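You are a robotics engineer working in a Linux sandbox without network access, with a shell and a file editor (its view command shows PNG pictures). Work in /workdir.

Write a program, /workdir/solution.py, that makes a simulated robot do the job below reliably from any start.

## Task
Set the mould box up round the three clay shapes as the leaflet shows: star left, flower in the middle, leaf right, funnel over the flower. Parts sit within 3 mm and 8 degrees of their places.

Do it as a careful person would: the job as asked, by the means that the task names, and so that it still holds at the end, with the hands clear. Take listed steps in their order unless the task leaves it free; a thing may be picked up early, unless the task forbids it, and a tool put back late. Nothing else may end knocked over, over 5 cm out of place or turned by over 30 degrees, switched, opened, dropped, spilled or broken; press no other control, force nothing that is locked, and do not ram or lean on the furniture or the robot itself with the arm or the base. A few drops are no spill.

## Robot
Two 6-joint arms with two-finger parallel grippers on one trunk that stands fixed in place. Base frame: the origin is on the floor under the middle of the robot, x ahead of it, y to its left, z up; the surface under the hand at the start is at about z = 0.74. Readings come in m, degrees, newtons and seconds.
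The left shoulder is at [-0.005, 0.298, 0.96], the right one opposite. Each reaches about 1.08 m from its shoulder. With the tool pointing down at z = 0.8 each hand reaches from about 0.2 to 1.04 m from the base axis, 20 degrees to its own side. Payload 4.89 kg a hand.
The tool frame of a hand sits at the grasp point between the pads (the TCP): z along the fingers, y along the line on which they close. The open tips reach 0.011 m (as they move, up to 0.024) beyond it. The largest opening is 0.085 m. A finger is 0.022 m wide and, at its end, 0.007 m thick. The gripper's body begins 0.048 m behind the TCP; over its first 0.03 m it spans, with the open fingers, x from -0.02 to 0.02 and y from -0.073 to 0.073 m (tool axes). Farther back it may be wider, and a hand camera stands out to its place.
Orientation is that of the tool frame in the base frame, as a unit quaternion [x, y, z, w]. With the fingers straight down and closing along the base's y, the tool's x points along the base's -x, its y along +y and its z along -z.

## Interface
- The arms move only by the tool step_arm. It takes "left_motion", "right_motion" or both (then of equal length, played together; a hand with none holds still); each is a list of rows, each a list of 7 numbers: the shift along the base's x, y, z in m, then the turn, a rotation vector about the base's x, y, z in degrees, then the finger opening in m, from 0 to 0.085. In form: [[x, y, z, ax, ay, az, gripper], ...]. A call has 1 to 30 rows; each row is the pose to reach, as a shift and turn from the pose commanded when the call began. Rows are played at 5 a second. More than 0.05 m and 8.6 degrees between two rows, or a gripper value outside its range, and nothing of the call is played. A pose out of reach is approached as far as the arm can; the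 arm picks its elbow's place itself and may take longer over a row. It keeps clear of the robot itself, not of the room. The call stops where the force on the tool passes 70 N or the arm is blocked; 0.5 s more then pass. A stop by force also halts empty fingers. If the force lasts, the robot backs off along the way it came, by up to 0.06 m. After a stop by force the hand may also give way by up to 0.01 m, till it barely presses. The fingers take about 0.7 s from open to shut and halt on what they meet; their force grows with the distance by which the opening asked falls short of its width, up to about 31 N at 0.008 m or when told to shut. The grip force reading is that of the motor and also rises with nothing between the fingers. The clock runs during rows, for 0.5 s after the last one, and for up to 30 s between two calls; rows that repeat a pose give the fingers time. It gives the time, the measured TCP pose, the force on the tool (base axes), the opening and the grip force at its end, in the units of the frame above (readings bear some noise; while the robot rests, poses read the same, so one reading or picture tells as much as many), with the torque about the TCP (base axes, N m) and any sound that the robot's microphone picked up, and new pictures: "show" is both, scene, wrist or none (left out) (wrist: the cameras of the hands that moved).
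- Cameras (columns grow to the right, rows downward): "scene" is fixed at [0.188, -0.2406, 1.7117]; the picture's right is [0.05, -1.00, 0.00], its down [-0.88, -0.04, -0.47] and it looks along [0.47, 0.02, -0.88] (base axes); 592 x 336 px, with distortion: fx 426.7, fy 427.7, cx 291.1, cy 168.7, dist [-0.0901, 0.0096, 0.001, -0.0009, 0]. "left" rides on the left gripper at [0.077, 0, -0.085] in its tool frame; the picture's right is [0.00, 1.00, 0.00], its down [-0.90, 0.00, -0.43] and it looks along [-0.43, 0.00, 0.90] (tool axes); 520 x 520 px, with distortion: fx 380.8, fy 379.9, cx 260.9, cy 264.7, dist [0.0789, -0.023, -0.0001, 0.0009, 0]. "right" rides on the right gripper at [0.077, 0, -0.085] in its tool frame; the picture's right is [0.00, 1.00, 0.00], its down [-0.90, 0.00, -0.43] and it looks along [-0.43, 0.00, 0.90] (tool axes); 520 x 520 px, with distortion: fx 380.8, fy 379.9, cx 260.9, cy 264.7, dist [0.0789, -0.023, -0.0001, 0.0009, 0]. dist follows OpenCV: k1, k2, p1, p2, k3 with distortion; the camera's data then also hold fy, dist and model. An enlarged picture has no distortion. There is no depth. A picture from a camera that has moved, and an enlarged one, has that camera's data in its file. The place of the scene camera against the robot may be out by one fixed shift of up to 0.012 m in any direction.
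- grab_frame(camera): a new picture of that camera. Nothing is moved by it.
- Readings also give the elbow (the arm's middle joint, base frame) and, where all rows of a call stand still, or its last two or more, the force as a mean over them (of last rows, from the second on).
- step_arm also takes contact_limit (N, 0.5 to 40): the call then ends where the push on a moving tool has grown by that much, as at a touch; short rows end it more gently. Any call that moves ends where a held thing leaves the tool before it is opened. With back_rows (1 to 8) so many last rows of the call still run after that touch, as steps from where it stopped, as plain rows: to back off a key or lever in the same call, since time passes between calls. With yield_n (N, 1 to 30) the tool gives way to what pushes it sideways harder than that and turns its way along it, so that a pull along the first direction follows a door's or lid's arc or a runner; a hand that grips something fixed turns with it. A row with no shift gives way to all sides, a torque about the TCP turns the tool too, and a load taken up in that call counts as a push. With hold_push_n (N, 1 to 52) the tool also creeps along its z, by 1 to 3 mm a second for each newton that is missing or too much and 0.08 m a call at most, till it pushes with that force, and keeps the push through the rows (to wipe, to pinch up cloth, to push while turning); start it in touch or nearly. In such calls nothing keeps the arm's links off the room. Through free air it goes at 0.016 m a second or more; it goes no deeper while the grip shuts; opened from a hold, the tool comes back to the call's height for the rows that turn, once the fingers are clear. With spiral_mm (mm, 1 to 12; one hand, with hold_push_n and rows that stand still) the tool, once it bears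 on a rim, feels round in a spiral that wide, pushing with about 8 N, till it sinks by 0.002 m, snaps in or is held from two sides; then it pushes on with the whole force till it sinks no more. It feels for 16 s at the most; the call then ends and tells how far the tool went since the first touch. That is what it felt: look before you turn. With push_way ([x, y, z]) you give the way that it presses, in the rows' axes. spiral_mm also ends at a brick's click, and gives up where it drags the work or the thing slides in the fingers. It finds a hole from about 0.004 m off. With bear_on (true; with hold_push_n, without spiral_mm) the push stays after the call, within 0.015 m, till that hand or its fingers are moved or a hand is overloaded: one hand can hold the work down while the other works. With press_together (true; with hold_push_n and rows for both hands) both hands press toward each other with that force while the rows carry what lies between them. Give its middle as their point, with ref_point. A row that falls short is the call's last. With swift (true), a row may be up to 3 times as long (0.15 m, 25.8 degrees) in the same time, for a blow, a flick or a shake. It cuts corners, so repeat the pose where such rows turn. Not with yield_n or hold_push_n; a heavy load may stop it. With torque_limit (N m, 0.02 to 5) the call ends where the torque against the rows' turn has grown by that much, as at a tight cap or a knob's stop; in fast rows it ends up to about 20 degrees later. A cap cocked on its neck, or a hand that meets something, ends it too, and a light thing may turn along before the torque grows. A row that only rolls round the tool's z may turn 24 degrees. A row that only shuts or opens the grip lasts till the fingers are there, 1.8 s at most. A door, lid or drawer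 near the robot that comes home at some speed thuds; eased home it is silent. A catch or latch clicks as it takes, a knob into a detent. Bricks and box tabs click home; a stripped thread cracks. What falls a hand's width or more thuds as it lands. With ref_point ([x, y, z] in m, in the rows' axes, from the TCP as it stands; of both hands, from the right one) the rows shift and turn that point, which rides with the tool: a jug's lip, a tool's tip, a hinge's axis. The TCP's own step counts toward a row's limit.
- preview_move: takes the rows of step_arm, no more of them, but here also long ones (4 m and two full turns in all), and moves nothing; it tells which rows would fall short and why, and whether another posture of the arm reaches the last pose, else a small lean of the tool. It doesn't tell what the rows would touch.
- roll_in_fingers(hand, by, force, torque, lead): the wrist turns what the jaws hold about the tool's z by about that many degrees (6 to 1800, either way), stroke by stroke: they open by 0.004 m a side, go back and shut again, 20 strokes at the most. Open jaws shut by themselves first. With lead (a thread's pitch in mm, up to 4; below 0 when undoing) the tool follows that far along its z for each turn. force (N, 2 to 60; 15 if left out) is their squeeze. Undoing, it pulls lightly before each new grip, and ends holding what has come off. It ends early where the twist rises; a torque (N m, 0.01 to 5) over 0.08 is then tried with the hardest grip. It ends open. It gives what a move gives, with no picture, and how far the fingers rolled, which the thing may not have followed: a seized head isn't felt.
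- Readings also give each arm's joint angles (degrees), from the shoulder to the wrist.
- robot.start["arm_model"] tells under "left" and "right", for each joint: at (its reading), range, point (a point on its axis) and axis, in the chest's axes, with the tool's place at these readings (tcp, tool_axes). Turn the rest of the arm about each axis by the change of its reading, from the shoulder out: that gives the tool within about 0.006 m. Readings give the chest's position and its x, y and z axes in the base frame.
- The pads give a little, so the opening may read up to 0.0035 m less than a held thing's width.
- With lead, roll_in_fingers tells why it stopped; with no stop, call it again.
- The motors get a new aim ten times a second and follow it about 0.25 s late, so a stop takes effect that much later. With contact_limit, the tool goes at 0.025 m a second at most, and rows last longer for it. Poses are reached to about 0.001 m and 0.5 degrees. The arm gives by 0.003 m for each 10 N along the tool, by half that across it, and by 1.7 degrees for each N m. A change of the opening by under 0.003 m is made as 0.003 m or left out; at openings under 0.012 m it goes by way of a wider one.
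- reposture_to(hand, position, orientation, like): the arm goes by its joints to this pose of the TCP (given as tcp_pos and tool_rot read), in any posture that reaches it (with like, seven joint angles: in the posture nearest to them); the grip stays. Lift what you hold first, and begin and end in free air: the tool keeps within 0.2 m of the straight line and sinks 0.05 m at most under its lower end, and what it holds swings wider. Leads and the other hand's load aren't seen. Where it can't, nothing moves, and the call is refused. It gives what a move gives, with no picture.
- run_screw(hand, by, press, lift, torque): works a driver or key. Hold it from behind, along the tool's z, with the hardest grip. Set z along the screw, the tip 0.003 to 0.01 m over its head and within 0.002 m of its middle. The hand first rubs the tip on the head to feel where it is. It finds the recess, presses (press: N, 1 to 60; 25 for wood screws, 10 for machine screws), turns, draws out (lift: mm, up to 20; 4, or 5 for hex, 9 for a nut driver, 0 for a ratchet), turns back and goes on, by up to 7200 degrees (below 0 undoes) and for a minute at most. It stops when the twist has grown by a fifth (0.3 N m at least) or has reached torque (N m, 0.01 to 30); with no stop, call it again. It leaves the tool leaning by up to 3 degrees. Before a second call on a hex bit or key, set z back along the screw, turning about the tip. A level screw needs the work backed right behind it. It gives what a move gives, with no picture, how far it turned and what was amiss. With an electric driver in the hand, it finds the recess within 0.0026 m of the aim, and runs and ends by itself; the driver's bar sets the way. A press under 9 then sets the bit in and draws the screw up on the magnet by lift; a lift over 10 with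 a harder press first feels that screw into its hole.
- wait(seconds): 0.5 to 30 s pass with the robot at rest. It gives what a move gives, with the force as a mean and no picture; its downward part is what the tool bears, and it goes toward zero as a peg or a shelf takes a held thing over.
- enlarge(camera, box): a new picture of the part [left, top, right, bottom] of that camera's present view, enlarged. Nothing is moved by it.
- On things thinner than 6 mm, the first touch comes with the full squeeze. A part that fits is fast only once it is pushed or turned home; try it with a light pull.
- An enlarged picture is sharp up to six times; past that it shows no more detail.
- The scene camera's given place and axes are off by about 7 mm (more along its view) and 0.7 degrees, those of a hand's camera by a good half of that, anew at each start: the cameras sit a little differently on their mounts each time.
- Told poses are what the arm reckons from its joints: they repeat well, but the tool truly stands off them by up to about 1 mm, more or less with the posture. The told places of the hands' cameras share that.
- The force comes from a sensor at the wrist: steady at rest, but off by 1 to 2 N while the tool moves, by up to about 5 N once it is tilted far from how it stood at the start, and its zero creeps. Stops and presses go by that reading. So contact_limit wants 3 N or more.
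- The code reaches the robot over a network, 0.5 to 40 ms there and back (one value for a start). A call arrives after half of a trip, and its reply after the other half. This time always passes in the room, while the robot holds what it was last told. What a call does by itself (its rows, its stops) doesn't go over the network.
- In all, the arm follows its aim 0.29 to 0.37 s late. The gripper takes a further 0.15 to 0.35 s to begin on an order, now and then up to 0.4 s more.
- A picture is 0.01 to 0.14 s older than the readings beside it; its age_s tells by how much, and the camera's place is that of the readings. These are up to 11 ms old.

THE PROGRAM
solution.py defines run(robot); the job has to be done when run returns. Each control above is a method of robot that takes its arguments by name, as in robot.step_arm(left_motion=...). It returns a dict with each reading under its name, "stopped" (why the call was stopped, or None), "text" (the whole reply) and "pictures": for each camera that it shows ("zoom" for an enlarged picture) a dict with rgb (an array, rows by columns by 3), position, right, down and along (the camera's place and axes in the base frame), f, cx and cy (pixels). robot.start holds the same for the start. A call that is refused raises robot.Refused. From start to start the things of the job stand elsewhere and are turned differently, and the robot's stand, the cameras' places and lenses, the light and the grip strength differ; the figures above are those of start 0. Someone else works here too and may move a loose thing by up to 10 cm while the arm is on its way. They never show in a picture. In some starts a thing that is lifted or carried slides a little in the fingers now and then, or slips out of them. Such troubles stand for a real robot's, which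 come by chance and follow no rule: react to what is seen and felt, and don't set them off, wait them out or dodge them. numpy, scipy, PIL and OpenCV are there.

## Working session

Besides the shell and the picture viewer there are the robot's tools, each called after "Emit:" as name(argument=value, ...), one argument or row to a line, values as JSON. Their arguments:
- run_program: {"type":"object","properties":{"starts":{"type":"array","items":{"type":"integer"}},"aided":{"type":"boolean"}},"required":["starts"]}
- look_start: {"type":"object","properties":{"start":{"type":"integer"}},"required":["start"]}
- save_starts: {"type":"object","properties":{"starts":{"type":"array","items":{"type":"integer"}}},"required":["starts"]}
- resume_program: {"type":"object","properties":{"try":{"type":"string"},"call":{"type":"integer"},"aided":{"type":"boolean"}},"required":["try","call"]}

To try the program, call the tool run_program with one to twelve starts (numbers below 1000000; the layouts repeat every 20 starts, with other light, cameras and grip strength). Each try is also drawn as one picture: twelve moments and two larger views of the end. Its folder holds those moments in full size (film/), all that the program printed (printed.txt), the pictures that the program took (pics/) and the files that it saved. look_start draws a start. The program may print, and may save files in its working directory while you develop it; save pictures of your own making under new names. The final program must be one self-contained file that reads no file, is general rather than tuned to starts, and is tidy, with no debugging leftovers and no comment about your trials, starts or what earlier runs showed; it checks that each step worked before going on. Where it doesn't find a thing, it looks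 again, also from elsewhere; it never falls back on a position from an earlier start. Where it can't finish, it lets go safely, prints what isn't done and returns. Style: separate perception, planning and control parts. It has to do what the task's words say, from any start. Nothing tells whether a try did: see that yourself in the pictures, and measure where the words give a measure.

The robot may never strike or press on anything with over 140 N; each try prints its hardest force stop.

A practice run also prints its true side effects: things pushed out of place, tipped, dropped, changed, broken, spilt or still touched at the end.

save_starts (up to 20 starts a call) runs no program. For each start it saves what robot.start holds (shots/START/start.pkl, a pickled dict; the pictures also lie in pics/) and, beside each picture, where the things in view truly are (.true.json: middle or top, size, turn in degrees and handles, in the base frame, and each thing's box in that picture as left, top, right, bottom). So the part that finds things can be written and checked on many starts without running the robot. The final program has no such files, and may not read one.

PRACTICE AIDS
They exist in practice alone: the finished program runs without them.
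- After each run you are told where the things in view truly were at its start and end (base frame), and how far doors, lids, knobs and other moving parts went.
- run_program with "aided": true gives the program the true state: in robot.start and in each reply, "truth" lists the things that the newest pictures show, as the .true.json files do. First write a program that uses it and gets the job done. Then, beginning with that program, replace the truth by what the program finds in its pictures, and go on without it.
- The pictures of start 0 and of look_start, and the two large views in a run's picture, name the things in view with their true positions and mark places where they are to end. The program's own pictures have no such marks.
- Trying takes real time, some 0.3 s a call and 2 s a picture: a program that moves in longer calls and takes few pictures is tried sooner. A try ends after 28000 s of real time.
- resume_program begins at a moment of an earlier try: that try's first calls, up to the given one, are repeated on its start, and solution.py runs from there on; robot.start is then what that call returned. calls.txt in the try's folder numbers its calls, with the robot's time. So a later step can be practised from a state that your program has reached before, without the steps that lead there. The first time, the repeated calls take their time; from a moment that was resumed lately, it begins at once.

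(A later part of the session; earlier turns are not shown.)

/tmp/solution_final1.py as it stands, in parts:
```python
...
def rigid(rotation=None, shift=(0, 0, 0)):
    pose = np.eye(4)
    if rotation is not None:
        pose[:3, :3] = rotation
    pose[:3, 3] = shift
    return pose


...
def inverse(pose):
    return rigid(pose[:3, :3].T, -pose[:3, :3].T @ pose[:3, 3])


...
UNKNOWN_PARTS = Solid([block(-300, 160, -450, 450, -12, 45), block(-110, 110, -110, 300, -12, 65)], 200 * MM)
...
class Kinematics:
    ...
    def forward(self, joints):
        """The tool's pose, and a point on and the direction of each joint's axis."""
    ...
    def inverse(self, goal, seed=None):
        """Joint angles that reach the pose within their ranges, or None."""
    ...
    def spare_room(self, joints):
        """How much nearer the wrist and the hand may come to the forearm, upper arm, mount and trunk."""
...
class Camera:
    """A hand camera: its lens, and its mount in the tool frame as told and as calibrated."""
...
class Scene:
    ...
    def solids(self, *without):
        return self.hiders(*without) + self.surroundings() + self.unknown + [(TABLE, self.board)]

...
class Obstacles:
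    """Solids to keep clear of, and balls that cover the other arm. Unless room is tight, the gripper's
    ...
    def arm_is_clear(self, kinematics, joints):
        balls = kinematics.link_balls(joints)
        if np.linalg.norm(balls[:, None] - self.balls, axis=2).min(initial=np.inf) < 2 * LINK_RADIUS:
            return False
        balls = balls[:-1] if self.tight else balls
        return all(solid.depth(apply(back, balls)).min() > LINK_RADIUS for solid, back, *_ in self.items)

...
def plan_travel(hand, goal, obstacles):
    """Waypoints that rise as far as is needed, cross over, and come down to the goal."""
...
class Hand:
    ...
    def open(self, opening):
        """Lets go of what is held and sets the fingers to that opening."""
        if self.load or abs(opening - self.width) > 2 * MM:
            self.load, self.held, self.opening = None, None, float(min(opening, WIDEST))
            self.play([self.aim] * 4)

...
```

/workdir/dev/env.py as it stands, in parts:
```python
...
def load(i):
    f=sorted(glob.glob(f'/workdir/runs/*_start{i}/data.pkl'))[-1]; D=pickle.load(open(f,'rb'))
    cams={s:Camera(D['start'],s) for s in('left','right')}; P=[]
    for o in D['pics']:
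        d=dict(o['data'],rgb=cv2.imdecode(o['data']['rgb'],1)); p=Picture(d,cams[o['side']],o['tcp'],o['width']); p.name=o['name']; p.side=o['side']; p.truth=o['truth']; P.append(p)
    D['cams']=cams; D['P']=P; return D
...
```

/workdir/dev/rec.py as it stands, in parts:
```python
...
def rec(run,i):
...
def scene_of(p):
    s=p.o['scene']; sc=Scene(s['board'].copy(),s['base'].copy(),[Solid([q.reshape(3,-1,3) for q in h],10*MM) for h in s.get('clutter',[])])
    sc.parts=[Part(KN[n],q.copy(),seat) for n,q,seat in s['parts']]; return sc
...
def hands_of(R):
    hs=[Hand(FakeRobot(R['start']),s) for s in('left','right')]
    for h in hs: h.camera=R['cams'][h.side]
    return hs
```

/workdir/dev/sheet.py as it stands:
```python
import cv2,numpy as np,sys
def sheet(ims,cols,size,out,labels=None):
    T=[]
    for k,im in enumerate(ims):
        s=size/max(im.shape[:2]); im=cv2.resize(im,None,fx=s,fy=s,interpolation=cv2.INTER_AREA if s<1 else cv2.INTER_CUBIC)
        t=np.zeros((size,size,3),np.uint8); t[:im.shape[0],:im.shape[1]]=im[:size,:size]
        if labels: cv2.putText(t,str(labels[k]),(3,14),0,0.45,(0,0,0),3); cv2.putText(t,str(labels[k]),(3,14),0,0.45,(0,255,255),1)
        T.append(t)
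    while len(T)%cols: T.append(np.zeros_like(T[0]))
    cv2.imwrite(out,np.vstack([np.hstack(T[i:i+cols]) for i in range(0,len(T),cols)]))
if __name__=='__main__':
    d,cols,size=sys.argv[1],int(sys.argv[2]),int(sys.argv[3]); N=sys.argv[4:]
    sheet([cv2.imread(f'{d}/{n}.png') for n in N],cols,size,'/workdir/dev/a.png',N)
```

```bash
cd /workdir; cat src/03_robot_model.py; cat src/12_looking.py
```

```text
# =============================================================================================
# Models of the robot: gripper shape and arm kinematics
# =============================================================================================

WIDEST = 0.085
PAD_HALF_WIDTH = 11 * MM
LINK_RADIUS = 0.07
TOOL_DOWN = np.diag([-1.0, 1.0, -1.0])


def tip_reach(opening):
    """How far the fingertips reach beyond the TCP; the linkage swings them out as they close."""
    return np.sqrt(0.0575 ** 2 - (opening / 2 - 0.0057) ** 2) - 0.033


def pad_pieces(opening_mm, thickness):
    """The two pads, whose tips have rounded corners."""
    half, tip = opening_mm / 2, tip_reach(opening_mm * MM) / MM
    outline = [(11, tip - 37.5)] + [(6 + 5 * np.cos(a), tip - 5 + 5 * np.sin(a)) for a in np.radians([0, 30, 60, 90])]
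    return [loft(*[(rectangle(-x, x, *sorted((side * half, side * (half + thickness)))), z) for x, z in outline])
            for side in (1, -1)]


@functools.lru_cache(maxsize=None)
def gripper_solid(opening_mm, fingers_only=False):
    """The gripper with its camera, in the tool frame; all but the fingers a little oversize."""
    half, tip = opening_mm / 2, tip_reach(opening_mm * MM) / MM
    pieces = pad_pieces(opening_mm, 7)
    for side in (1, -1):
        def finger(x, y0, y1, z0, z1):
            return block(-x, x, *sorted((side * y0, side * y1)), z0, z1)
        pieces += [finger(7.5, half + 6.5, half + 13.5, tip - 40, tip - 5.5),
                   finger(14, half + 1, half + 32, tip - 56, tip - 36),
                   finger(19.5, 8, max(half + 33, 62), -95, tip - 50)]
    if not fingers_only:
        pieces += [block(-22, 22, -40, 40, -100, -47), turned((46, -165), (46, -86), corners=12),
                   block(40, 107, -21, 21, -126, -78), block(-62, -30, -21, 21, -122, -70)]
    return Solid(pieces, spacing=3 * MM)


def gripper_at(opening, fingers_only=False):
    return gripper_solid(int(round(opening / MM)), fingers_only)


OPEN_PADS = Solid(pad_pieces(85.2, 6.6), spacing=1 * MM)


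class Kinematics:
    """Forward and inverse kinematics of one arm, kept to the posture that it starts in."""

    def __init__(self, start, side):
        model = start["arm_model"][side]
        self.used = [i for i, axis in enumerate(model["axis"]) if any(axis)]
        chest = rigid(np.array(start["chest axes"], float).T, start["chest position"])
        self.rest = np.array(model["at"], float)[self.used]
        self.points = apply(chest, np.array(model["point"], float)[self.used])
        self.axes = unit(np.array(model["axis"], float)[self.used] @ chest[:3, :3].T)
        self.tool = chest @ rigid(Rotation.from_matrix(np.array(model["tool_axes"]).T).as_matrix(), model["tcp"])
        self.low, self.high = (np.array(model["range"], float)[self.used] + [4, -4]).T
        self.low[2] = max(self.low[2], 12)                                 # elbow not stretched
        self.low[4], self.high[4] = 18, min(self.high[4], 162)             # wrist not singular
        self.missed = []                                                   # poses that the arm fell short of

    def forward(self, joints):
        """The tool's pose, and a point on and the direction of each joint's axis."""
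        motion, points, axes = np.eye(4), [], []
        for point, axis, angle in zip(self.points, self.axes, joints - self.rest):
            points.append(apply(motion, point))
            axes.append(motion[:3, :3] @ axis)
            rotation = spin(axis, angle)
            motion = motion @ rigid(rotation, point - rotation @ point)
        return motion @ self.tool, np.array(points), np.array(axes)

    def inverse(self, goal, seed=None):
        """Joint angles that reach the pose within their ranges, or None."""
        joints = np.array(self.rest if seed is None else seed, float)
        for _ in range(40):
            pose, points, axes = self.forward(joints)
            error = np.r_[goal[:3, 3] - pose[:3, 3], 0.3 * cv2.Rodrigues(goal[:3, :3] @ pose[:3, :3].T)[0].ravel()]
            if np.linalg.norm(error) < 0.2 * MM and angle_between(pose, goal) < 1:
                joints[5] = (joints[5] + 180) % 360 - 180
                return joints if np.all((joints >= self.low) & (joints <= self.high)) else None
            jacobian = np.c_[np.cross(axes, pose[:3, 3] - points), 0.3 * axes].T
            step = np.degrees(np.linalg.solve(jacobian.T @ jacobian + 1e-5 * np.eye(6), jacobian.T @ error))
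            joints += step * min(1.0, 25 / (np.abs(step[:5]).max() + 1e-9))
            joints[:5] = np.clip(joints[:5], self.low[:5] - 3, self.high[:5] + 3)
        return None

    def spare_room(self, joints):
        """How much nearer the wrist and the hand may come to the forearm, upper arm, mount and trunk."""
        pose, (mount, shoulder, elbow, *wrist), _ = self.forward(joints)
        hand = np.vstack([wrist, apply(pose, [(0, 0, -0.08), (0.075, 0, -0.1), (0, 0, -0.02)])])
        return min(gap_to_segment(hand[3:], elbow, wrist[0]) - 0.135,
                   gap_to_segment(hand[1:], shoulder, shoulder + elbow - mount) - 0.16,
                   gap_to_segment(hand, mount, mount - 0.3 * UP) - 0.24,
                   gap_to_segment(hand, 0.5 * UP, mount[2] * UP) - 0.27)

    def link_balls(self, joints):
        """Centres of balls of LINK_RADIUS that cover the forearm, the wrist and, last, the gripper's body."""
        pose, points, _ = self.forward(joints)
        elbow, wrist = points[2], points[3]
        chain = [elbow + share * (wrist - elbow) for share in np.linspace(0, 1, 6)]
        return np.array(chain + [points[4], points[5], points[5] + 0.06 * pose[:3, 2]])
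# =============================================================================================
# Control: moving the two hands about and looking
# =============================================================================================

OVERVIEWS = ((0.62, 0.15), (0.62, -0.2), (0.75, -0.3), (0.75, 0.25), (0.48, -0.3), (0.48, 0.25))
CALIBRATION_VIEWS = ((0.27, 0, 45), (0.26, 80, 30), (0.26, -80, 30), (0.25, 0, 12))     # span, turn, slant
STOCK_VIEWS = (                                                                          # x, y, heading, slant
    (0.04, 0.2, -80, 30), (-0.08, 0.2, 0, 30), (-0.02, 0.28, 80, 15), (-0.08, 0.02, 80, 30), (0.04, -0.14, 80, 30),
    (-0.08, -0.22, 80, 15), (-0.08, -0.22, 0, 30), (0.04, -0.3, -80, 30), (-0.02, -0.06, -80, 15))
WIDER_VIEWS = (
    (0, 0, 0, 2), (0, 0.22, 0, 2), (0, -0.22, 0, 2), (-0.05, 0.42, 80, 15), (-0.05, -0.42, -80, 15),
    (-0.27, 0.33, 80, 10), (-0.27, 0.11, 80, 10), (-0.27, -0.11, -80, 10), (-0.27, -0.33, -80, 10))
MOULD_VIEWS = ((0, 35), (80, 25), (-80, 25), (0, 8))                                     # heading, slant
UNKNOWN_GROUND = Solid([block(0, 1500, -1000, 1000, 0, 950)], 500 * MM)


class Crew:
    """The two hands and what they know of the scene."""

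    def __init__(self, robot):
        self.hands = self.left, self.right = Hand(robot, "left"), Hand(robot, "right")
        self.scene = None
        self.surveys = 0

    def other(self, hand):
        return self.right if hand is self.left else self.left

    def nearer_hand(self, point):
        return min(self.hands, key=lambda hand: np.linalg.norm(point - hand.kinematics.points[0]))

    def obstacles(self, hand, with_other=False):
        other = self.other(hand)
        solids = self.scene.solids(hand.load, other.load) if self.scene else [(UNKNOWN_GROUND, np.eye(4))]
        if not with_other:
            return Obstacles(solids)
        solids += [(gripper_at(other.opening), other.pose), (other.load.kind.solid, other.pose @ other.held)]
        return Obstacles(solids, other.kinematics.link_balls(other.joints))

    def park(self, hand):
        if distance(hand.aim, hand.rest) > 0.01:
            hand.move(*plan_travel(hand, hand.rest, self.obstacles(hand)), stride=0.045)

    def travel(self, hand, goal):
        """Takes the hand to the goal, after the other one has made room unless it holds something."""
        other = self.other(hand)
        if not other.load:
            self.park(other)
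        path = plan_travel(hand, goal, self.obstacles(hand, with_other=bool(other.load)))
        hand.move(*path, stride=0.03 if hand.load else 0.045)

    def view(self, hand, point, span, heading, slants, half_width=None, **wishes):
        """A list with a picture of the point from about that side; empty if the hand finds no view."""
        hand.open(WIDEST)
        pose = plan_view(hand, self.obstacles(hand), point, span, heading, slants, **wishes)
        if pose is None:
            return []
        self.travel(hand, pose)
        return [hand.look(None if half_width is None else point, half_width)]

    def find_kit(self, attempt):
        """Finds the board and the base, and calibrates both hand cameras on the base."""
        self.scene, overview, base = None, [], None
        aside = (0, 20, -20)[attempt % 3]
        for x, y in OVERVIEWS:
            point = np.array([x, y, TABLE_HEIGHT])
            overview += self.view(self.nearer_hand(point), point, 0.52, aside, (10, 20, 30))
            board = find_board(overview) if len(overview) > 1 + attempt % 4 else None
            base = None if board is None else find_base(overview, board)
            if base is not None:
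                break
        if base is None:
            raise Trouble("the board with the base is not in view")
        self.scene = Scene(board, base, find_clutter(overview, board), unknown=[(UNKNOWN_PARTS, board)])
        for hand in self.right, self.left:
            middle, pictures = self.scene.base[:3, 3], []
            for span, turn, slant in CALIBRATION_VIEWS:
                heading = hand.heading_to(middle) + turn + aside
                pictures += self.view(hand, middle, span, heading, (slant, slant + 10), 0.115)
            fit = calibrate(hand.camera, self.scene.base, pictures, hand.look())
            if fit.support < max(0.76 - 0.05 * attempt, 0.6):
                raise Trouble(f"the base does not match its model in the {hand.side} camera")
            self.scene.base = fit.pose
        board[2, 3] = self.scene.base[2, 3] - BASE_HEIGHT
        self.scene.board = best_of(fit_pose(BOARD, board @ place(x, 0), overview, LEVEL, reaches=2.5 * COARSE_TO_FINE)
                                   for x in (0, -10, 10)).pose

    def sweep(self, views):
        """Pictures of the board from those views, at each survey from a little elsewhere."""
        turn, span = ((-25, 0.34), (0, 0.38), (25, 0.44))[self.surveys % 3]
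        pictures = []
        for x, y, heading, slant in views:
            hand = self.left if y > -0.04 else self.right
            pictures += self.view(hand, apply(self.scene.board, [x, y, 0]), span, heading + turn, (slant, slant + 10))
        return pictures

    def survey(self):
        """Looks over the whole board and lists the parts; looks closer and farther out for those it misses."""
        scene = self.scene
        scene.unknown = [(UNKNOWN_PARTS, scene.board)]
        self.surveys += 1
        pictures = self.sweep(STOCK_VIEWS)
        if not self.refit_base(pictures, LEVEL, 8 * MM):
            base = find_base(pictures, scene.board)
            scene.move_base(scene.base if base is None else base)
            if not self.refit_base(pictures, LEVEL, 10 * MM):
                raise Trouble("the base is not in view")
        scene.clutter = find_clutter(pictures, scene.board)
        recheck_parts(scene, pictures)
        self.find_missing(pictures)
        if any(scene.missing(kind) for kind in KINDS):
            self.find_missing(self.sweep(WIDER_VIEWS))
        if any(scene.missing(kind) for kind in KINDS) and scene.on_mould():
            self.search_mould()
        scene.unknown = []

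    def find_missing(self, pictures):
        """Adds the parts that the pictures show, with a close look at what they leave unexplained."""
        scene = self.scene
        take_stock(scene, pictures)
        for colour in COLOURS:
            for spot in unexplained_spots(scene, colour, pictures):
                kinds = [kind for kind in KINDS if kind.colour == colour and scene.missing(kind)]
                if kinds and not scene.holds(spot, colour):
                    largest = max(kinds, key=lambda kind: kind.solid.radius)
                    identify(scene, colour, [(spot, self.close_ups(self.nearer_hand(spot), spot, largest))])

    def mould_pictures(self):
        """Enlarged pictures of the mould from all round."""
        middle, pictures = self.scene.base[:3, 3] + 0.03 * UP, []
        for turn, slant in MOULD_VIEWS:
            pictures += self.view(self.right, middle, 0.28, turn, (slant, slant + 10), 0.11)
        return pictures

    def search_mould(self):
        """Looks for the missing parts among those on the mould, where colours cannot tell them apart."""
        scene, pictures = self.scene, self.mould_pictures()
        spots = apply(scene.base, np.array(list(itertools.product((-16, 16), (-45, -15, 15, 45), [25]))) * MM)
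        for colour in COLOURS:
            identify(scene, colour, [(spot, best_pictures(spot, pictures, scene.hiders())) for spot in spots], 0.62)

    def refit_base(self, pictures, slack, reach):
        """Moves the base, with what sits on it, to where the pictures show it, if they do."""
        scene = self.scene
        seated = [part for part in scene.parts if part.seat is not None]
        mould = make_mould(tuple((part.kind, part.seat) for part in seated))
        fit = best_of(fit_pose(mould, scene.base, pictures, slack, scene.part_solids(*seated), reaches)
                      for reaches in (COARSE_TO_FINE[2:], np.geomspace(reach, COARSE_TO_FINE[-1], 6)))
        if fit.support > LEAST_SUPPORT * fit.in_sight and fit.seen > 30:
            scene.move_base(fit.pose)
            return True
        return False

    def close_ups(self, hand, point, kind, part=None):
        """Two enlarged pictures of a part of that kind at the point, from different sides."""
        targets = apply(part.pose, kind.solid.points[::15]) if part else point[None]
        hiders, pictures = self.scene.hiders(part), []
        for turn in (-35, 40):
            pictures += self.view(hand, point, viewing_span(kind), hand.heading_to(point) + turn, (35, 25, 48, 12),
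                                  kind.solid.radius + 0.018, targets=targets, hiders=hiders, earlier=pictures)
        if not pictures:
            raise Trouble(f"the {hand.side} hand finds no view of the {kind.name}")
        return pictures

    def measure(self, hand, part):
        """Finds the part's exact pose from close by, with the way its peg lies."""
        scene, kind = self.scene, part.kind
        pictures, hiders = self.close_ups(hand, part.middle, kind, part), scene.hiders(part)
        near_seat = scene.is_near_seat(part)
        slides = (0, -7, 7, -14, 14) if kind in WALLS and not near_seat else (0,)
        fit = best_of(fit_pose(kind.solid, part.pose @ place(x, 0), pictures, NEARBY, hiders) for x in slides)
        unmistakable = kind in WALLS or kind in (CLIP, BRIDGE) and near_seat
        if not unmistakable or fit.support < 0.75 * fit.in_sight:
            fresh = search_pose(kind, part.middle, pictures, hiders)
            fit = fresh if fresh.support > fit.support + 0.03 else fit
        if not is_credible(scene, kind, fit, pictures):
            scene.parts.remove(part)
            raise Trouble(f"the {kind.name} is no longer where it was")
        part.pose, part.measured = fit.pose, True
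        if scene.is_near_seat(part):
            self.refit_base([hand.look(part.middle, 0.1)], BASE_DRIFT, 4 * MM)
            scene.settle(part)
        if kind is STUD:
            part.pose = with_level_x(part.pose)
        if kind.look_alikes and not turn_peg_by_slot(scene, part):
            self.find_peg(hand, part, pictures)

    def find_peg(self, hand, part, close_ups):
        """Looks under a shape, from low down, until the pictures show which way its peg lies."""
        scene, low_views = self.scene, []
        for turn in (0, 50, -50):
            if turn_peg_by_sight(scene, part, close_ups + low_views):
                return
            peg = apply(part.pose, PEG_SOLID.points[::3])
            low_views += self.view(hand, peg.mean(0), 0.24, hand.heading_to(part.middle) + turn, (70, 58, 78, 45), 0.03,
                                   targets=peg, hiders=scene.hiders(), earlier=low_views)
        turn_peg_by_sight(scene, part, close_ups + low_views)
```

```bash
cd /workdir; cat src/11_hand.py; cat src/13_assembly.py
```

```text
# =============================================================================================
# Control: one arm with its gripper and camera
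# =============================================================================================

TOUCH = 4.5     # N
FELL_SHORT = "it fell short of its goal"


class Hand:
    def __init__(self, robot, side):
        self.robot, self.side = robot, side
        self.kinematics = Kinematics(robot.start, side)
        self.camera = Camera(robot.start, side)
        self.reading = robot.start
        self.aim, self.opening = self.pose, min(WIDEST, self.width)
        self.load = self.held = None        # the part in the fingers, and its pose in the tool frame
        self.rest = rigid(TOOL_DOWN, (0.42, 0.55 if side == "left" else -0.55, 1.07))

    @property
    def pose(self):
        rotation = Rotation.from_quat(self.reading[self.side + "_tool_rot"]).as_matrix()
        return rigid(rotation, self.reading[self.side + "_tcp_pos"])

    @property
    def joints(self):
        return np.array(self.reading[self.side + "_joint angles"], float)[self.kinematics.used]

    @property
    def width(self):
        return float(self.reading[self.side + "_width"])

    def has_lost_load(self):
        return self.load is not None and self.width < self.opening - 3.5 * MM

    def heading_to(self, point):
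        """The direction (degrees) in which the arm points when it reaches for the point."""
        x, y, _ = point - self.kinematics.points[0]
        return float(np.degrees(np.arctan2(y, x)))

    def play(self, poses, **options):
        """Plays poses as rows; returns why the robot stopped early, or None."""
        poses = list(poses)
        while poses:
            count = 1
            while count < min(30, len(poses)) and angle_between(self.aim, poses[count]) < 160:
                count += 1
            order = 0.0 if self.load else self.opening
            rows = [np.r_[pose[:3, 3] - self.aim[:3, 3], turn_between(self.aim, pose), order].tolist()
                    for pose in poses[:count]]
            self.reading = self.robot.step_arm(**{self.side + "_motion": rows}, **options)
            self.aim, poses = poses[count - 1], poses[count:]
            if self.reading["stopped"] or apart(self.pose, self.aim) > 20 * MM:
                self.aim = self.pose
                return self.reading["stopped"] or FELL_SHORT
        return None

    def rows_through(self, goals, stride):
        poses, last = [], self.aim
        for goal in goals:
            count = int(np.ceil(max(distance(last, goal) / stride, angle_between(last, goal) / 8.2, 1e-6)))
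            poses += [between(last, goal, (k + 1) / count) for k in range(count)]
            last = goal
        return poses

    def move(self, *goals, stride=0.03):
        """Goes along straight lines through the goals in free air, easing into the last one; comes back
        the same way if the arm cannot get there."""
        poses = [self.aim] + self.rows_through(goals, stride)
        stopped = self.play(poses[1:-1] + [between(*poses[-2:], 0.8), poses[-1], poses[-1]])
        if stopped == FELL_SHORT:
            self.kinematics.missed.append(poses[-1])
            passed = np.argmin([apart(self.pose, pose) for pose in poses])
            self.play(self.rows_through(poses[:max(passed, 1)][::-1], stride))
        if self.has_lost_load():
            raise Trouble(f"the {self.load.kind.name} has left the {self.side} hand")
        if stopped:
            raise Trouble(f"the {self.side} hand was stopped: {stopped}")
        if apart(self.pose, self.aim) > 5 * MM:
            self.aim = self.pose

    def creep(self, goal, stride=2.5 * MM, limit=TOUCH):
        """Goes slowly from where the tool reads to the goal; returns whether it touched on the way."""
        self.aim = self.pose
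        stopped = self.play(self.rows_through([goal], stride) + [goal], contact_limit=limit)
        if self.has_lost_load():
            raise Trouble(f"the {self.load.kind.name} has left the {self.side} hand")
        return bool(stopped)

    def open(self, opening):
        """Lets go of what is held and sets the fingers to that opening."""
        if self.load or abs(opening - self.width) > 2 * MM:
            self.load, self.held, self.opening = None, None, float(min(opening, WIDEST))
            self.play([self.aim] * 4)

    def shut_on(self, part, grip):
        """Takes hold of the part; its width between the fingers tells whether that worked."""
        self.load, self.held = part, inverse(grip.tool)
        self.play([self.aim] * 5)
        self.opening = self.width
        if abs(self.width - grip.width) > 3 * MM:
            message = f"the fingers shut to {self.width / MM:.1f} mm on a {part.kind.name} of {grip.width / MM:.1f} mm"
            self.open(max(self.width, grip.width) + PICK_ROOM)
            raise Trouble(message)

    def look(self, point=None, half_width=None):
        """The whole view, or an enlargement that shows half_width round the point."""
        camera = self.camera
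        if point is None:
            data = self.robot.grab_frame(camera=self.side)["pictures"][self.side]
        else:
            local = apply(inverse(self.pose @ camera.mount), point)
            local[2] = max(local[2], 0.03)
            half = np.clip(camera.f * half_width / local[2], camera.size.min() / 12, camera.size.min() / 2 - 6)
            middle = np.clip(local[:2] / local[2] * camera.f + camera.centre, half, camera.size - half)
            box = [int(value) for value in np.r_[middle - half, middle + half]]
            data = self.robot.enlarge(camera=self.side, box=box)["pictures"]["zoom"]
        return Picture(data, camera, self.pose[:3, 3], self.width)
# =============================================================================================
# Control: the assembly
# =============================================================================================

FEELING_OFFSETS = np.array([(0, 0), (0, 0), (1, 0), (-1, 0), (0, 1), (0, -1), (2, 0), (-2, 0)]) * 0.8 * MM
ENGAGED = 4.5 * MM
MOST_TROUBLES = 24


class Assembler(Crew):
    def assemble(self):
        """Works through the leaflet, taking stock anew after every trouble."""
        kit_found, doubtful, troubles = False, True, 0
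        while True:
            try:
                if not kit_found:
                    self.find_kit(troubles)
                kit_found = True
                if doubtful:
                    self.survey()
                doubtful = False
                step = self.open_step()
                if not step:
                    return self.final_check()
                self.advance(step)
            except Trouble as trouble:
                print("Trouble:", trouble)
                doubtful, troubles = True, troubles + 1
                if troubles > MOST_TROUBLES:
                    raise
                self.free_hands()

    def open_step(self):
        """The kinds that still have free seats in the first unfinished step of the leaflet."""
        steps = ([kind for kind in step if self.scene.free_seats(kind)] for step in LEAFLET_STEPS)
        return next(filter(None, steps), None)

    def advance(self, kinds):
        """Takes a close look at the next loose part of these kinds, or mounts it if it has had one.
        What has fallen on the mould comes before all else. All shapes get their look first, since
        that which the others would hinder most goes first."""
        scene = self.scene
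        parts = sorted((part for part in scene.parts if part.kind in kinds and part.seat is None),
                       key=lambda part: (not scene.is_near_seat(part), part.tries, part.middle[0]))
        if scene.strays():
            parts = [max(scene.strays(), key=lambda part: part.middle[2])]
        if not parts:
            raise Trouble("not found: " + ", ".join(kind.name for kind in kinds))
        parts = parts if kinds[0] in SHAPES else parts[:1]
        for part in parts:
            if not part.measured:
                return self.measure(self.nearer_hand(part.middle), part)

        def hindrance(part):
            others = [(kind.solid, scene.base @ kind.places[0]) for kind in kinds if kind is not part.kind]
            transfer = TransferPlanner(scene, part, self.hands, others).with_one_hand(HANDOVER_COST + 8)
            return -(part.tries // 2), transfer.cost if transfer else np.inf, part.kind is LEAF

        part = max(parts, key=hindrance) if len(parts) > 1 else parts[0]
        part.tries, part.measured = part.tries + 1, False
        transfer = TransferPlanner(scene, part, self.hands).cheapest() if part.kind in kinds else None
        return self.mount(part, transfer) if transfer else self.lift_out(part)

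    def mount(self, part, transfer):
        self.pick(transfer.picker, part, transfer.pick_grip)
        if transfer.meeting is not None:
            self.hand_over(part, transfer)
        self.insert(transfer.placer, part, transfer)
        self.confirm(transfer.placer, part, transfer)
        print(f"The {part.kind.name} is in place.")

    def lift_out(self, part):
        """Picks up in any way a part that cannot go straight to its seat, so that it gets put down where
        there is more room. If it is out of reach, it gets pushed into the open, or what hems it in on
        the mould comes off first."""
        scene = self.scene
        pick = TransferPlanner(scene, part, self.hands, makeshift=True).any_pick()
        if pick:
            self.pick(pick[0], part, pick[1])
            raise Trouble(f"the {part.kind.name} has to be put aside for now")
        if scene.settle(part, 1.6):
            return
        push, blocker = plan_shove(scene, part, self.hands), scene.blocker_of(part)
        if push and not (blocker and part.tries >= 4):
            self.shove(*push)
        elif blocker and part.tries >= 3:
            blocker.seat, blocker.tries, blocker.measured = None, 0, False
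            self.lift_out(blocker)
        raise Trouble(f"the fingers find no room round the {part.kind.name}")

    def shove(self, hand, start, end):
        hand.open(0)
        self.travel(hand, backed_off(start, HOVER))
        if not hand.creep(start, 2 * MM):
            hand.creep(end, 3 * MM)
            hand.move(between(hand.aim, start, 0.1))
        hand.move(backed_off(hand.aim, HOVER), stride=0.01)

    def sight(self, hand, part, slack, hiders=()):
        """The part's fit in one enlarged picture from where the hand is."""
        picture = hand.look(part.middle, part.kind.solid.radius + 0.012)
        return fit_nearby(part.kind, part.pose, picture, slack, self.scene.hiders(part) + list(hiders))

    def take(self, hand, part, grip, slack, hiders=()):
        """Comes to the part, makes sure of its pose, and shuts the fingers on it."""
        hand.open(grip.width + grip.room)
        self.travel(hand, backed_off(part.pose @ grip.tool, HOVER))
        fit = self.sight(hand, part, slack, hiders)
        shift, angle = pose_gap(part.kind, fit.pose, part.pose)
        moved = shift > 3 * MM + 3 * slack[0] or angle > 8 + 3 * np.degrees(slack[3])
        if moved or fit.support < (LEAST_SUPPORT - 0.1) * fit.in_sight:
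            raise Trouble(f"the {part.kind.name} is no longer where it was")
        part.pose = fit.pose
        tool = part.pose @ grip.tool
        try:
            if hand.creep(backed_off(tool, 12 * MM), 4 * MM) or hand.creep(tool, 2 * MM):
                raise Trouble(f"the {hand.side} hand met something on its way to the {part.kind.name}")
            if part.kind in WALLS and grip.width > 0.02 and not self.other(hand).load:
                grip = self.deepen(hand, part, grip)
            hand.shut_on(part, grip)
        except Trouble:
            hand.move(backed_off(hand.aim, HOVER), stride=0.01)
            raise

    @staticmethod
    def deepen(hand, part, grip):
        """Feels for what a flat part lies on; returns the grip whose shut fingertips just clear that."""
        tool = part.pose @ grip.tool
        hand.creep(backed_off(tool, -6 * MM), 1 * MM)
        spare = (inverse(tool) @ hand.pose)[2, 3] - (tip_reach(grip.width) - tip_reach(hand.opening)) - 0.6 * MM
        grip = replace(grip, tool=backed_off(grip.tool, -max(spare, 0)))
        hand.move(part.pose @ grip.tool)
        return grip

    def pick(self, hand, part, grip):
        self.take(hand, part, grip, np.r_[[0.7 * MM] * 3, np.radians([0.7] * 3)])
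        hand.move(shifted(hand.aim, 0.02 * UP), stride=5 * MM)

    def hand_over(self, part, transfer):
        giver, taker = transfer.picker, transfer.placer
        self.travel(giver, transfer.meeting @ inverse(giver.held))
        self.measure_load(giver)
        part.pose = giver.pose @ giver.held
        hiders = [(gripper_at(giver.opening), giver.pose)]
        taker.open(transfer.place_grip.width + PICK_ROOM)
        self.travel(taker, backed_off(part.pose @ transfer.place_grip.tool, 3 * HOVER))
        try:
            self.take(taker, part, transfer.place_grip, np.r_[[1.5 * MM] * 3, np.radians([3] * 3)], hiders)
        except Trouble:
            taker.move(backed_off(taker.aim, 2 * HOVER), stride=0.012)
            raise
        giver.open(giver.width + PICK_ROOM)
        giver.move(backed_off(giver.aim, 3 * HOVER), stride=0.012)

    def measure_load(self, hand):
        """Finds how the part lies between the fingers, also where it has slid."""
        part = hand.load
        part.pose = hand.pose @ hand.held
        picture = hand.look(part.middle, part.kind.solid.radius + 0.008)
        fit = fit_in_hand(part.kind, part.pose, picture, self.scene.hiders(part))
        if fit.support < (LEAST_SUPPORT + 0.1) * fit.in_sight:
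            raise Trouble(f"the {part.kind.name} does not lie in the fingers as it was taken")
        part.pose, hand.held = fit.pose, inverse(hand.pose) @ fit.pose

    def measure_seat(self, hand, target):
        """Looks at the base past the held part; returns the pose that the part has to come to."""
        part, scene = hand.load, self.scene
        part.pose = hand.pose @ hand.held
        pictures = [hand.look((scene.base @ target)[:3, 3], 0.1)]
        if not self.refit_base(pictures, BASE_DRIFT, 6 * MM):
            raise Trouble("the base is no longer where it was")
        goal = scene.base @ target
        if part.kind in (SHORT_WALL, CLIP, BRIDGE):
            goal = shifted(goal, seat_shift(scene, goal, pictures))
        tool, obstacles = goal @ inverse(hand.held), self.obstacles(hand)
        collides = obstacles.gap(gripper_at(hand.opening), tool, 1 * MM) < -1.5 * MM
        if collides or reach_cost(hand, obstacles, tool) == np.inf:
            raise Trouble(f"the {part.kind.name} has shifted in the fingers too far to be set in")
        return goal

    def insert(self, hand, part, transfer):
        """Lowers the part into its seat by touch, feeling round it where it lands on the rim."""
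        def tool_at(height, offset=np.zeros(3)):
            return shifted(goal, UP * height + offset) @ inverse(hand.held)

        entry = part.kind.entry
        goal = self.scene.base @ transfer.target
        self.travel(hand, tool_at(entry + HOVER))
        self.measure_load(hand)
        goal = self.measure_seat(hand, transfer.target)
        hand.move(tool_at(entry + 16 * MM))
        height = entry
        for ahead, aside in FEELING_OFFSETS:
            hand.creep(tool_at(height + 7 * MM), 3 * MM, 2 * TOUCH)
            self.measure_load(hand)
            goal = self.measure_seat(hand, transfer.target)
            facing_way = unit((hand.pose @ hand.camera.mount)[:3, 2] * (1, 1, 0))
            offset = ahead * facing_way + aside * np.cross(UP, facing_way)
            hand.creep(tool_at(height + 2.5 * MM, offset), 1.5 * MM)
            hand.creep(tool_at(0, offset), 1.2 * MM)
            height = min((hand.pose @ hand.held)[2, 3] - goal[2, 3], entry)
            if height < min(entry, GROOVE_DEPTH * MM) - ENGAGED:
                break
            hand.move(shifted(hand.aim, 11 * MM * UP), stride=4 * MM)
        else:
            raise Trouble(f"the {part.kind.name} does not go into its place")
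        hand.open(hand.width + RELEASE_ROOM)
        part.pose = goal
        hand.move(backed_off(hand.aim, HOVER), stride=8 * MM)

    def confirm(self, hand, part, transfer):
        """Checks that the part sits in its seat, from close by if the first look leaves doubt."""
        scene, kind = self.scene, part.kind
        self.refit_base([hand.look(part.middle, 0.1)], BASE_DRIFT, 4 * MM)
        part.pose = scene.base @ transfer.target
        fit = self.sight(hand, part, np.r_[0.7 * MM, 0.7 * MM, 4 * MM, np.radians([4, 4, 4])])
        if fit.support > LEAST_SUPPORT * fit.in_sight and scene.sits(kind, fit.pose, transfer.seat):
            scene.settle(part)
        else:
            self.measure(hand, part)
        if part.seat is None:
            shift, angle = scene.seat_error(kind, part.pose, transfer.seat)
            raise Trouble(f"the {kind.name} sits {shift / MM:.1f} mm and {angle:.0f} degrees off its place")

    def final_check(self):
        """Looks at the finished mould from all round, to see that every part still sits."""
        pictures = self.mould_pictures()
        self.refit_base(pictures, LEVEL, 4 * MM)
        recheck_parts(self.scene, pictures)
        if self.open_step():
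            raise Trouble("out of place again: " + ", ".join(self.undone()))

    def put_down(self, hand):
        """Sets the held part down by touch where there is room round it."""
        part, tool = hand.load, plan_put_down(self.scene, hand)
        if tool is None:
            raise Trouble(f"there is no spot to put the {part.kind.name} down on")
        self.travel(hand, shifted(tool, 0.03 * UP))
        hand.creep(shifted(tool, -8 * MM * UP), 1.5 * MM)
        part.pose = hand.pose @ hand.held
        hand.open(hand.width + PICK_ROOM)
        hand.move(backed_off(hand.aim, HOVER), stride=0.01)

    def free_hands(self):
        """Puts down whatever is still held, forgets what has fallen, and takes both hands out of the way."""
        for hand in sorted(self.hands, key=lambda hand: bool(hand.load)):
            try:
                if hand.load and not hand.has_lost_load():
                    self.put_down(hand)
            except Trouble as trouble:
                print("Trouble:", trouble)
            if hand.load:
                self.scene.parts.remove(hand.load)
                hand.open(hand.opening + PICK_ROOM)
            try:
                self.park(hand)
            except Trouble as trouble:
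                print("Trouble:", trouble)
                outward = spin("z", hand.heading_to(hand.aim[:3, 3]))[:, 0]
                hand.creep(shifted(hand.aim, 0.05 * outward + 0.06 * UP), 5 * MM, 2 * TOUCH)

    def undone(self):
        counts = {kind: len(self.scene.free_seats(kind) if self.scene else kind.places) for kind in KINDS}
        return [f"{count} x {kind.name}" for kind, count in counts.items() if count]


def run(robot):
    assembler = Assembler(robot)
    try:
        assembler.assemble()
    except (Trouble, robot.Refused) as trouble:
        print("Giving up:", trouble)
        assembler.free_hands()
    undone = assembler.undone()
    print("Not in place: " + ", ".join(undone) if undone else "The mould box is set up.")
```

```bash
cd /workdir; sed -n 400,440p runs/026_start106/calls.txt | cut -c1-260; cat runs/026_start106/printed.txt | head -20; cat runs/026_start106/pics/468_left.json; cat dev/rec.py; cat dev/build.sh; cat dev/resume.py
```

```text
400 851.9 s step_arm
401 857.3 s step_arm
402 859.5 s step_arm
403 859.5 s enlarge
404 859.9 s enlarge
405 862.0 s step_arm
406 863.5 s step_arm
407 863.5 s enlarge
408 863.6 s enlarge
409 870.2 s step_arm
410 875.5 s step_arm
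411 877.2 s step_arm
412 879.1 s step_arm
413 885.3 s step_arm
414 887.8 s step_arm
415 892.0 s step_arm
416 892.0 s grab_frame
417 895.7 s step_arm
418 895.8 s grab_frame
419 900.5 s step_arm
420 900.5 s grab_frame
421 904.5 s step_arm
422 904.5 s grab_frame
423 907.0 s step_arm
424 909.0 s step_arm
425 911.1 s step_arm
426 912.9 s step_arm
427 914.6 s step_arm
428 916.4 s step_arm
429 918.4 s step_arm
430 920.3 s step_arm
431 922.1 s step_arm
432 923.9 s step_arm
433 925.7 s step_arm
434 927.5 s step_arm
435 929.3 s step_arm
436 931.1 s step_arm
437 932.9 s step_arm
438 934.7 s step_arm
439 936.4 s step_arm
440 938.2 s step_arm
The stud is in place.
The stud is in place.
The leaf is in place.
The star is in place.
The flower is in place.
The long wall is in place.
The long wall is in place.
The short wall is in place.
The short wall is in place.
The clip is in place.
The clip is in place.
The clip is in place.
Trouble: the clip has shifted in the fingers too far to be set in
Trouble: no clear path for the left hand to [0.42 0.55 1.07]
Trouble: no clear path for the left hand to [0.42 0.55 1.07]
Trouble: no clear path for the left hand to [0.78  0.257 0.962]
Trouble: no clear path for the left hand to [0.42 0.55 1.07]
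Trouble: no clear path for the left hand to [0.738 0.279 0.997]
Trouble: no clear path for the left hand to [0.42 0.55 1.07]
Trouble: no clear path for the left hand to [0.678 0.285 1.049]
{"position": [0.6943, -0.2264, 1.1262], "right": [-0.9656, -0.2603, 0.006], "down": [-0.2224, 0.8367, 0.5006], "along": [-0.1353, 0.482, -0.8657], "f": 380.8, "cx": 260.9, "cy": 264.7, "fy": 379.9, "dist": [0.0789, -0.023, -0.0001, 0.0009, 0], "model": "radial", "age_s": 0.11}from env import *
SOL={k.name:k.solid for k in KINDS}; SOL.update(base=BASE,board=BOARD,peg=PEG_SOLID)
class LazyPicture(Picture):
    def __getattr__(s,n):
        if n=='rgb': s.rgb=cv2.imdecode(s.o['jpg'],1); return s.rgb
        if n=='size': return np.array(s.rgb.shape[1::-1])
        raise AttributeError(n)
    def forget(s): s.__dict__.pop('rgb',None); s._blurred={}
def rec(run,i):
    f=sorted(glob.glob(f'/workdir/runs/{run}_start{i}/rec.pkl'))[-1]; R=pickle.load(open(f,'rb'))
    cams={s:Camera(R['start'],s) for s in('left','right')}
    for s in cams: cams[s].mount=R['mounts'][s]
    P=[]
    if 'pics' not in R:
        R['pics']=[]; g=open(f.replace('rec.pkl','pics.pkl'),'rb')
        while g.peek(1): R['pics'].append(pickle.load(g))
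    for n,o in enumerate(R['pics']):
        p=LazyPicture.__new__(LazyPicture); p.camera=cams[o['side']]; p.opening=o['opening']; p.tool=o['tool']; p.f=o['f']; p.centre=o['centre']
        p._blurred={}; p.o=o; p.n=n; P.append(p)
    R['P']=P; R['cams']=cams; R['log']=open(f.replace('rec.pkl','log.txt')).read(); return R
def scene_of(p):
    s=p.o['scene']; sc=Scene(s['board'].copy(),s['base'].copy(),[Solid([q.reshape(3,-1,3) for q in h],10*MM) for h in s.get('clutter',[])])
    sc.parts=[Part(KN[n],q.copy(),seat) for n,q,seat in s['parts']]; return sc
def show_fits(R,ks,out='a.png',size=330,cols=4,crop=True):
    ims=[];lab=[]
    for k in ks:
        n,pics,p0,p1=R['fits'][k]
        for j in pics[:4]:
            p=R['P'][j]; c=apply(p1,SOL[n].centre); h=int(max(40,(SOL[n].radius+.012)/p.pixel_size(c))); u=p.project(c)
            if crop and h<200:
                p.rgb; q=Picture.__new__(Picture); q.__dict__.update(p.__dict__); z=size/(2*h); M=np.array([[z,0,-z*(u[0]-h)],[0,z,-z*(u[1]-h)]])
                q.rgb=cv2.warpAffine(p.rgb,M,(size,size),flags=cv2.INTER_CUBIC); q.f=p.f*z; q.centre=(p.centre-(u-h))*z; q.size=np.array([size,size]); q._blurred={}
                ims.append(overlay(q,[(SOL[n],p1)],scale=.8))
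            else: ims.append(overlay(p,[(SOL[n],p1)]))
            lab.append(f'fit{k} {n} p{j}')
    return ims,lab
class FakeRobot:
    def __init__(s,start): s.start=start
def hands_of(R):
    hs=[Hand(FakeRobot(R['start']),s) for s in('left','right')]
    for h in hs: h.camera=R['cams'][h.side]
    return hs
#!/bin/bash
# build.sh [debug] [extra]
cd /workdir; python3 - "$@" <<'P'
import glob,sys
s='\n\n'.join(open(f).read().rstrip('\n')+'\n' for f in sorted(glob.glob('src/*.py')))
for a in sys.argv[1:]: s+='\n\n'+open(f'dev/{a}.py').read()
compile(s,'solution.py','exec'); open('solution.py','w').write(s); print(len(s.splitlines()),'lines')
P
# ---- development only: lets the program begin in the middle of an earlier try
_FROM,_CALL='021_start65',195
_run1=run
def run(robot):
    rec=_pk.load(open(f'/workdir/runs/{_FROM}/rec.pkl','rb')); s0=rec['start']
    g=open(f'/workdir/runs/{_FROM}/pics.pkl','rb')
    while g.peek(1):
        o=_pk.load(g)
        if o['call']>_CALL: break
    class R:
        start=s0; Refused=robot.Refused
        def __getattr__(s,n): return getattr(robot,n)
    def find_kit(s,attempt):
        reading=robot.wait(seconds=0.5); sc=o['scene']; kn={k.name:k for k in KINDS}
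        for h in s.hands: h.reading=reading; h.aim=h.pose; h.opening=min(WIDEST,h.width); h.camera.mount=rec['mounts'][h.side]
        s.scene=Scene(sc['board'],sc['base']); s.scene.parts=[Part(kn[n],q,seat) for n,q,seat in sc['parts']]
    Assembler.find_kit=find_kit
    _run1(R())
```

```bash
cd /workdir/dev; export PYTHONPATH=.:$PYTHONPATH; cat env.py; cat > t106.py <<'E'
from rec import *
import json
R=rec('024',66); L,Rr=hands_of(R)
c=json.load(open('/workdir/runs/026_start106/pics/468_left.json'))
cam=rigid(Rotation.from_matrix(np.array([c['right'],c['down'],c['along']]).T).as_matrix(),c['position'])
s=R['start']; 
cam0=Camera(s,'left')
tool=cam@inverse(cam0.mount)
print(tool.round(3))
k=L.kinematics
j=k.inverse(tool); print('ik',j, None if j is None else k.spare_room(j)); print(k.low,k.high)
jr=k.inverse(L.rest); print('rest',jr,k.spare_room(jr))
sc=scene_of(R['P'][-1]); sc.unknown=[(UNKNOWN_PARTS,sc.board)]
ob=Obstacles(sc.solids(None,None))
L.aim=tool; L.reading=dict(s); a=np.zeros(7); a[k.used]=j; L.reading['left_joint angles']=a
try:
    p=plan_travel(L,L.rest,ob); print(len(p))
except Trouble as e: print(e)
for sh in np.linspace(0,1,15):
    b=j+sh*(jr-j); print(b.round(0),k.forward(b)[0][:3,3].round(3),round(k.spare_room(b),3),ob.arm_is_clear(k,b))
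E
python3 t106.py; ls /workdir/runs/026_start106/pics | sed -n '920,960p'
```

```text
import glob, pickle, sys, time, os
os.environ.setdefault('OMP_NUM_THREADS','1'); os.environ.setdefault('OPENBLAS_NUM_THREADS','1')
_src=''.join(open(f).read()+'\n\n' for f in sorted(glob.glob(os.environ.get('SRC','/workdir/src')+'/*.py')))
open(f'/tmp/_all{os.getpid()}.py','w').write(_src)
exec(compile(_src,f'/tmp/_all{os.getpid()}.py','exec'))
from sheet import sheet
np.set_printoptions(suppress=True,linewidth=200,precision=3)
def load(i):
    f=sorted(glob.glob(f'/workdir/runs/*_start{i}/data.pkl'))[-1]; D=pickle.load(open(f,'rb'))
    cams={s:Camera(D['start'],s) for s in('left','right')}; P=[]
    for o in D['pics']:
        d=dict(o['data'],rgb=cv2.imdecode(o['data']['rgb'],1)); p=Picture(d,cams[o['side']],o['tcp'],o['width']); p.name=o['name']; p.side=o['side']; p.truth=o['truth']; P.append(p)
    D['cams']=cams; D['P']=P; return D
def bgr(p): return p.rgb[:,:,::-1].copy()
STARTS=[0,1,2,3,4,6,9,10,11,12,13,15,16,19]
def calib(D,verbose=False):
    B=flat_pose(*D['B']); out={}
    for s,c in D['cams'].items():
        f=calibrate(c,shifted(B,[.003,-.002,.002]),[p for p in D['P'] if p.name=='calib' and p.side==s],[p for p in D['P'] if p.name=='tile' and p.side==s][-1]); out[s]=f
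        if verbose: print(s,((f.pose[:3,3]-D['B'])*1e3).round(2),round(yaw_of(f.pose),2),round(f.support,2),((c.mount-c.told_mount)[:3,3]*1e3).round(1),turn_between(c.told_mount,c.mount).round(2),end=' | ')
    if verbose: print()
    return out
def overlay(p,items,hiders=(),scale=1):
    im=bgr(p)
    for solid,pose in items:
        e=Edges(solid,pose,p,hiders,MM)
        for u,b in zip(e.pixels,e.borne_out()): cv2.circle(im,tuple(np.round(u*16).astype(int).tolist()),int(20*scale),(0,255,0) if b>.5 else (0,0,255),-1,cv2.LINE_AA,4)
    return im
KN={k.name:k for k in KINDS}
def groups(D):
    P=[p for p in D['P'] if p.name.startswith('close') and 'wall' not in p.name]; out=[]
    for p in P:
        n=p.name.split()[-1]; ts=[t for t in p.truth if n in t['name']]
        if not ts:
            if out and out[-1][0]==n: out[-1][2].append(p)
            continue
        t=min(ts,key=lambda t:np.linalg.norm(p.project(np.array(t['centre']))-260))
        if out and out[-1][0]==n and out[-1][1]['centre']==t['centre']: out[-1][2].append(p)
        else: out.append((n,t,[p]))
    return out
[[ 0.258 -0.966 -0.028  0.672]
 [-0.963 -0.26   0.074 -0.145]
 [-0.079  0.008 -0.997  1.048]
 [ 0.     0.     0.     1.   ]]
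ik [ 34.274  59.661  12.267  68.228  92.599 139.367] 0.08979318946648476
[-166.  -91.   12.  -62.   18. -171.] [166. 108. 160. 269. 162. 171.]
rest [-40.299 -17.775 115.486  97.714  89.996 -40.324] 0.03279914348361357
30
[ 34.  60.  12.  68.  93. 139.] [ 0.671 -0.145  1.048] 0.09 True
[ 29.  54.  20.  70.  92. 127.] [ 0.706 -0.078  1.071] 0.09 True
[ 24.  49.  27.  72.  92. 114.] [ 0.729 -0.008  1.091] 0.09 True
[ 18.  43.  34.  75.  92. 101.] [0.743 0.063 1.109] 0.091 True
[13. 38. 42. 77. 92. 88.] [0.746 0.133 1.123] 0.091 True
[ 8. 32. 49. 79. 92. 75.] [0.739 0.201 1.135] 0.091 True
[ 2. 26. 57. 81. 91. 62.] [0.724 0.266 1.143] 0.092 True
[-3. 21. 64. 83. 91. 50.] [0.7   0.325 1.147] 0.092 True
[-8. 15. 71. 85. 91. 37.] [0.67  0.379 1.148] 0.09 True
[-14.  10.  79.  87.  91.  24.] [0.634 0.426 1.145] 0.078 True
[-19.   4.  86.  89.  91.  11.] [0.594 0.466 1.138] 0.066 True
[-24.  -1.  93.  91.  91.  -2.] [0.551 0.498 1.126] 0.055 True
[-30.  -7. 101.  94.  90. -15.] [0.507 0.522 1.112] 0.045 True
[-35. -12. 108.  96.  90. -27.] [0.463 0.54  1.093] 0.037 True
[-40. -18. 115.  98.  90. -40.] [0.42 0.55 1.07] 0.033 True
```

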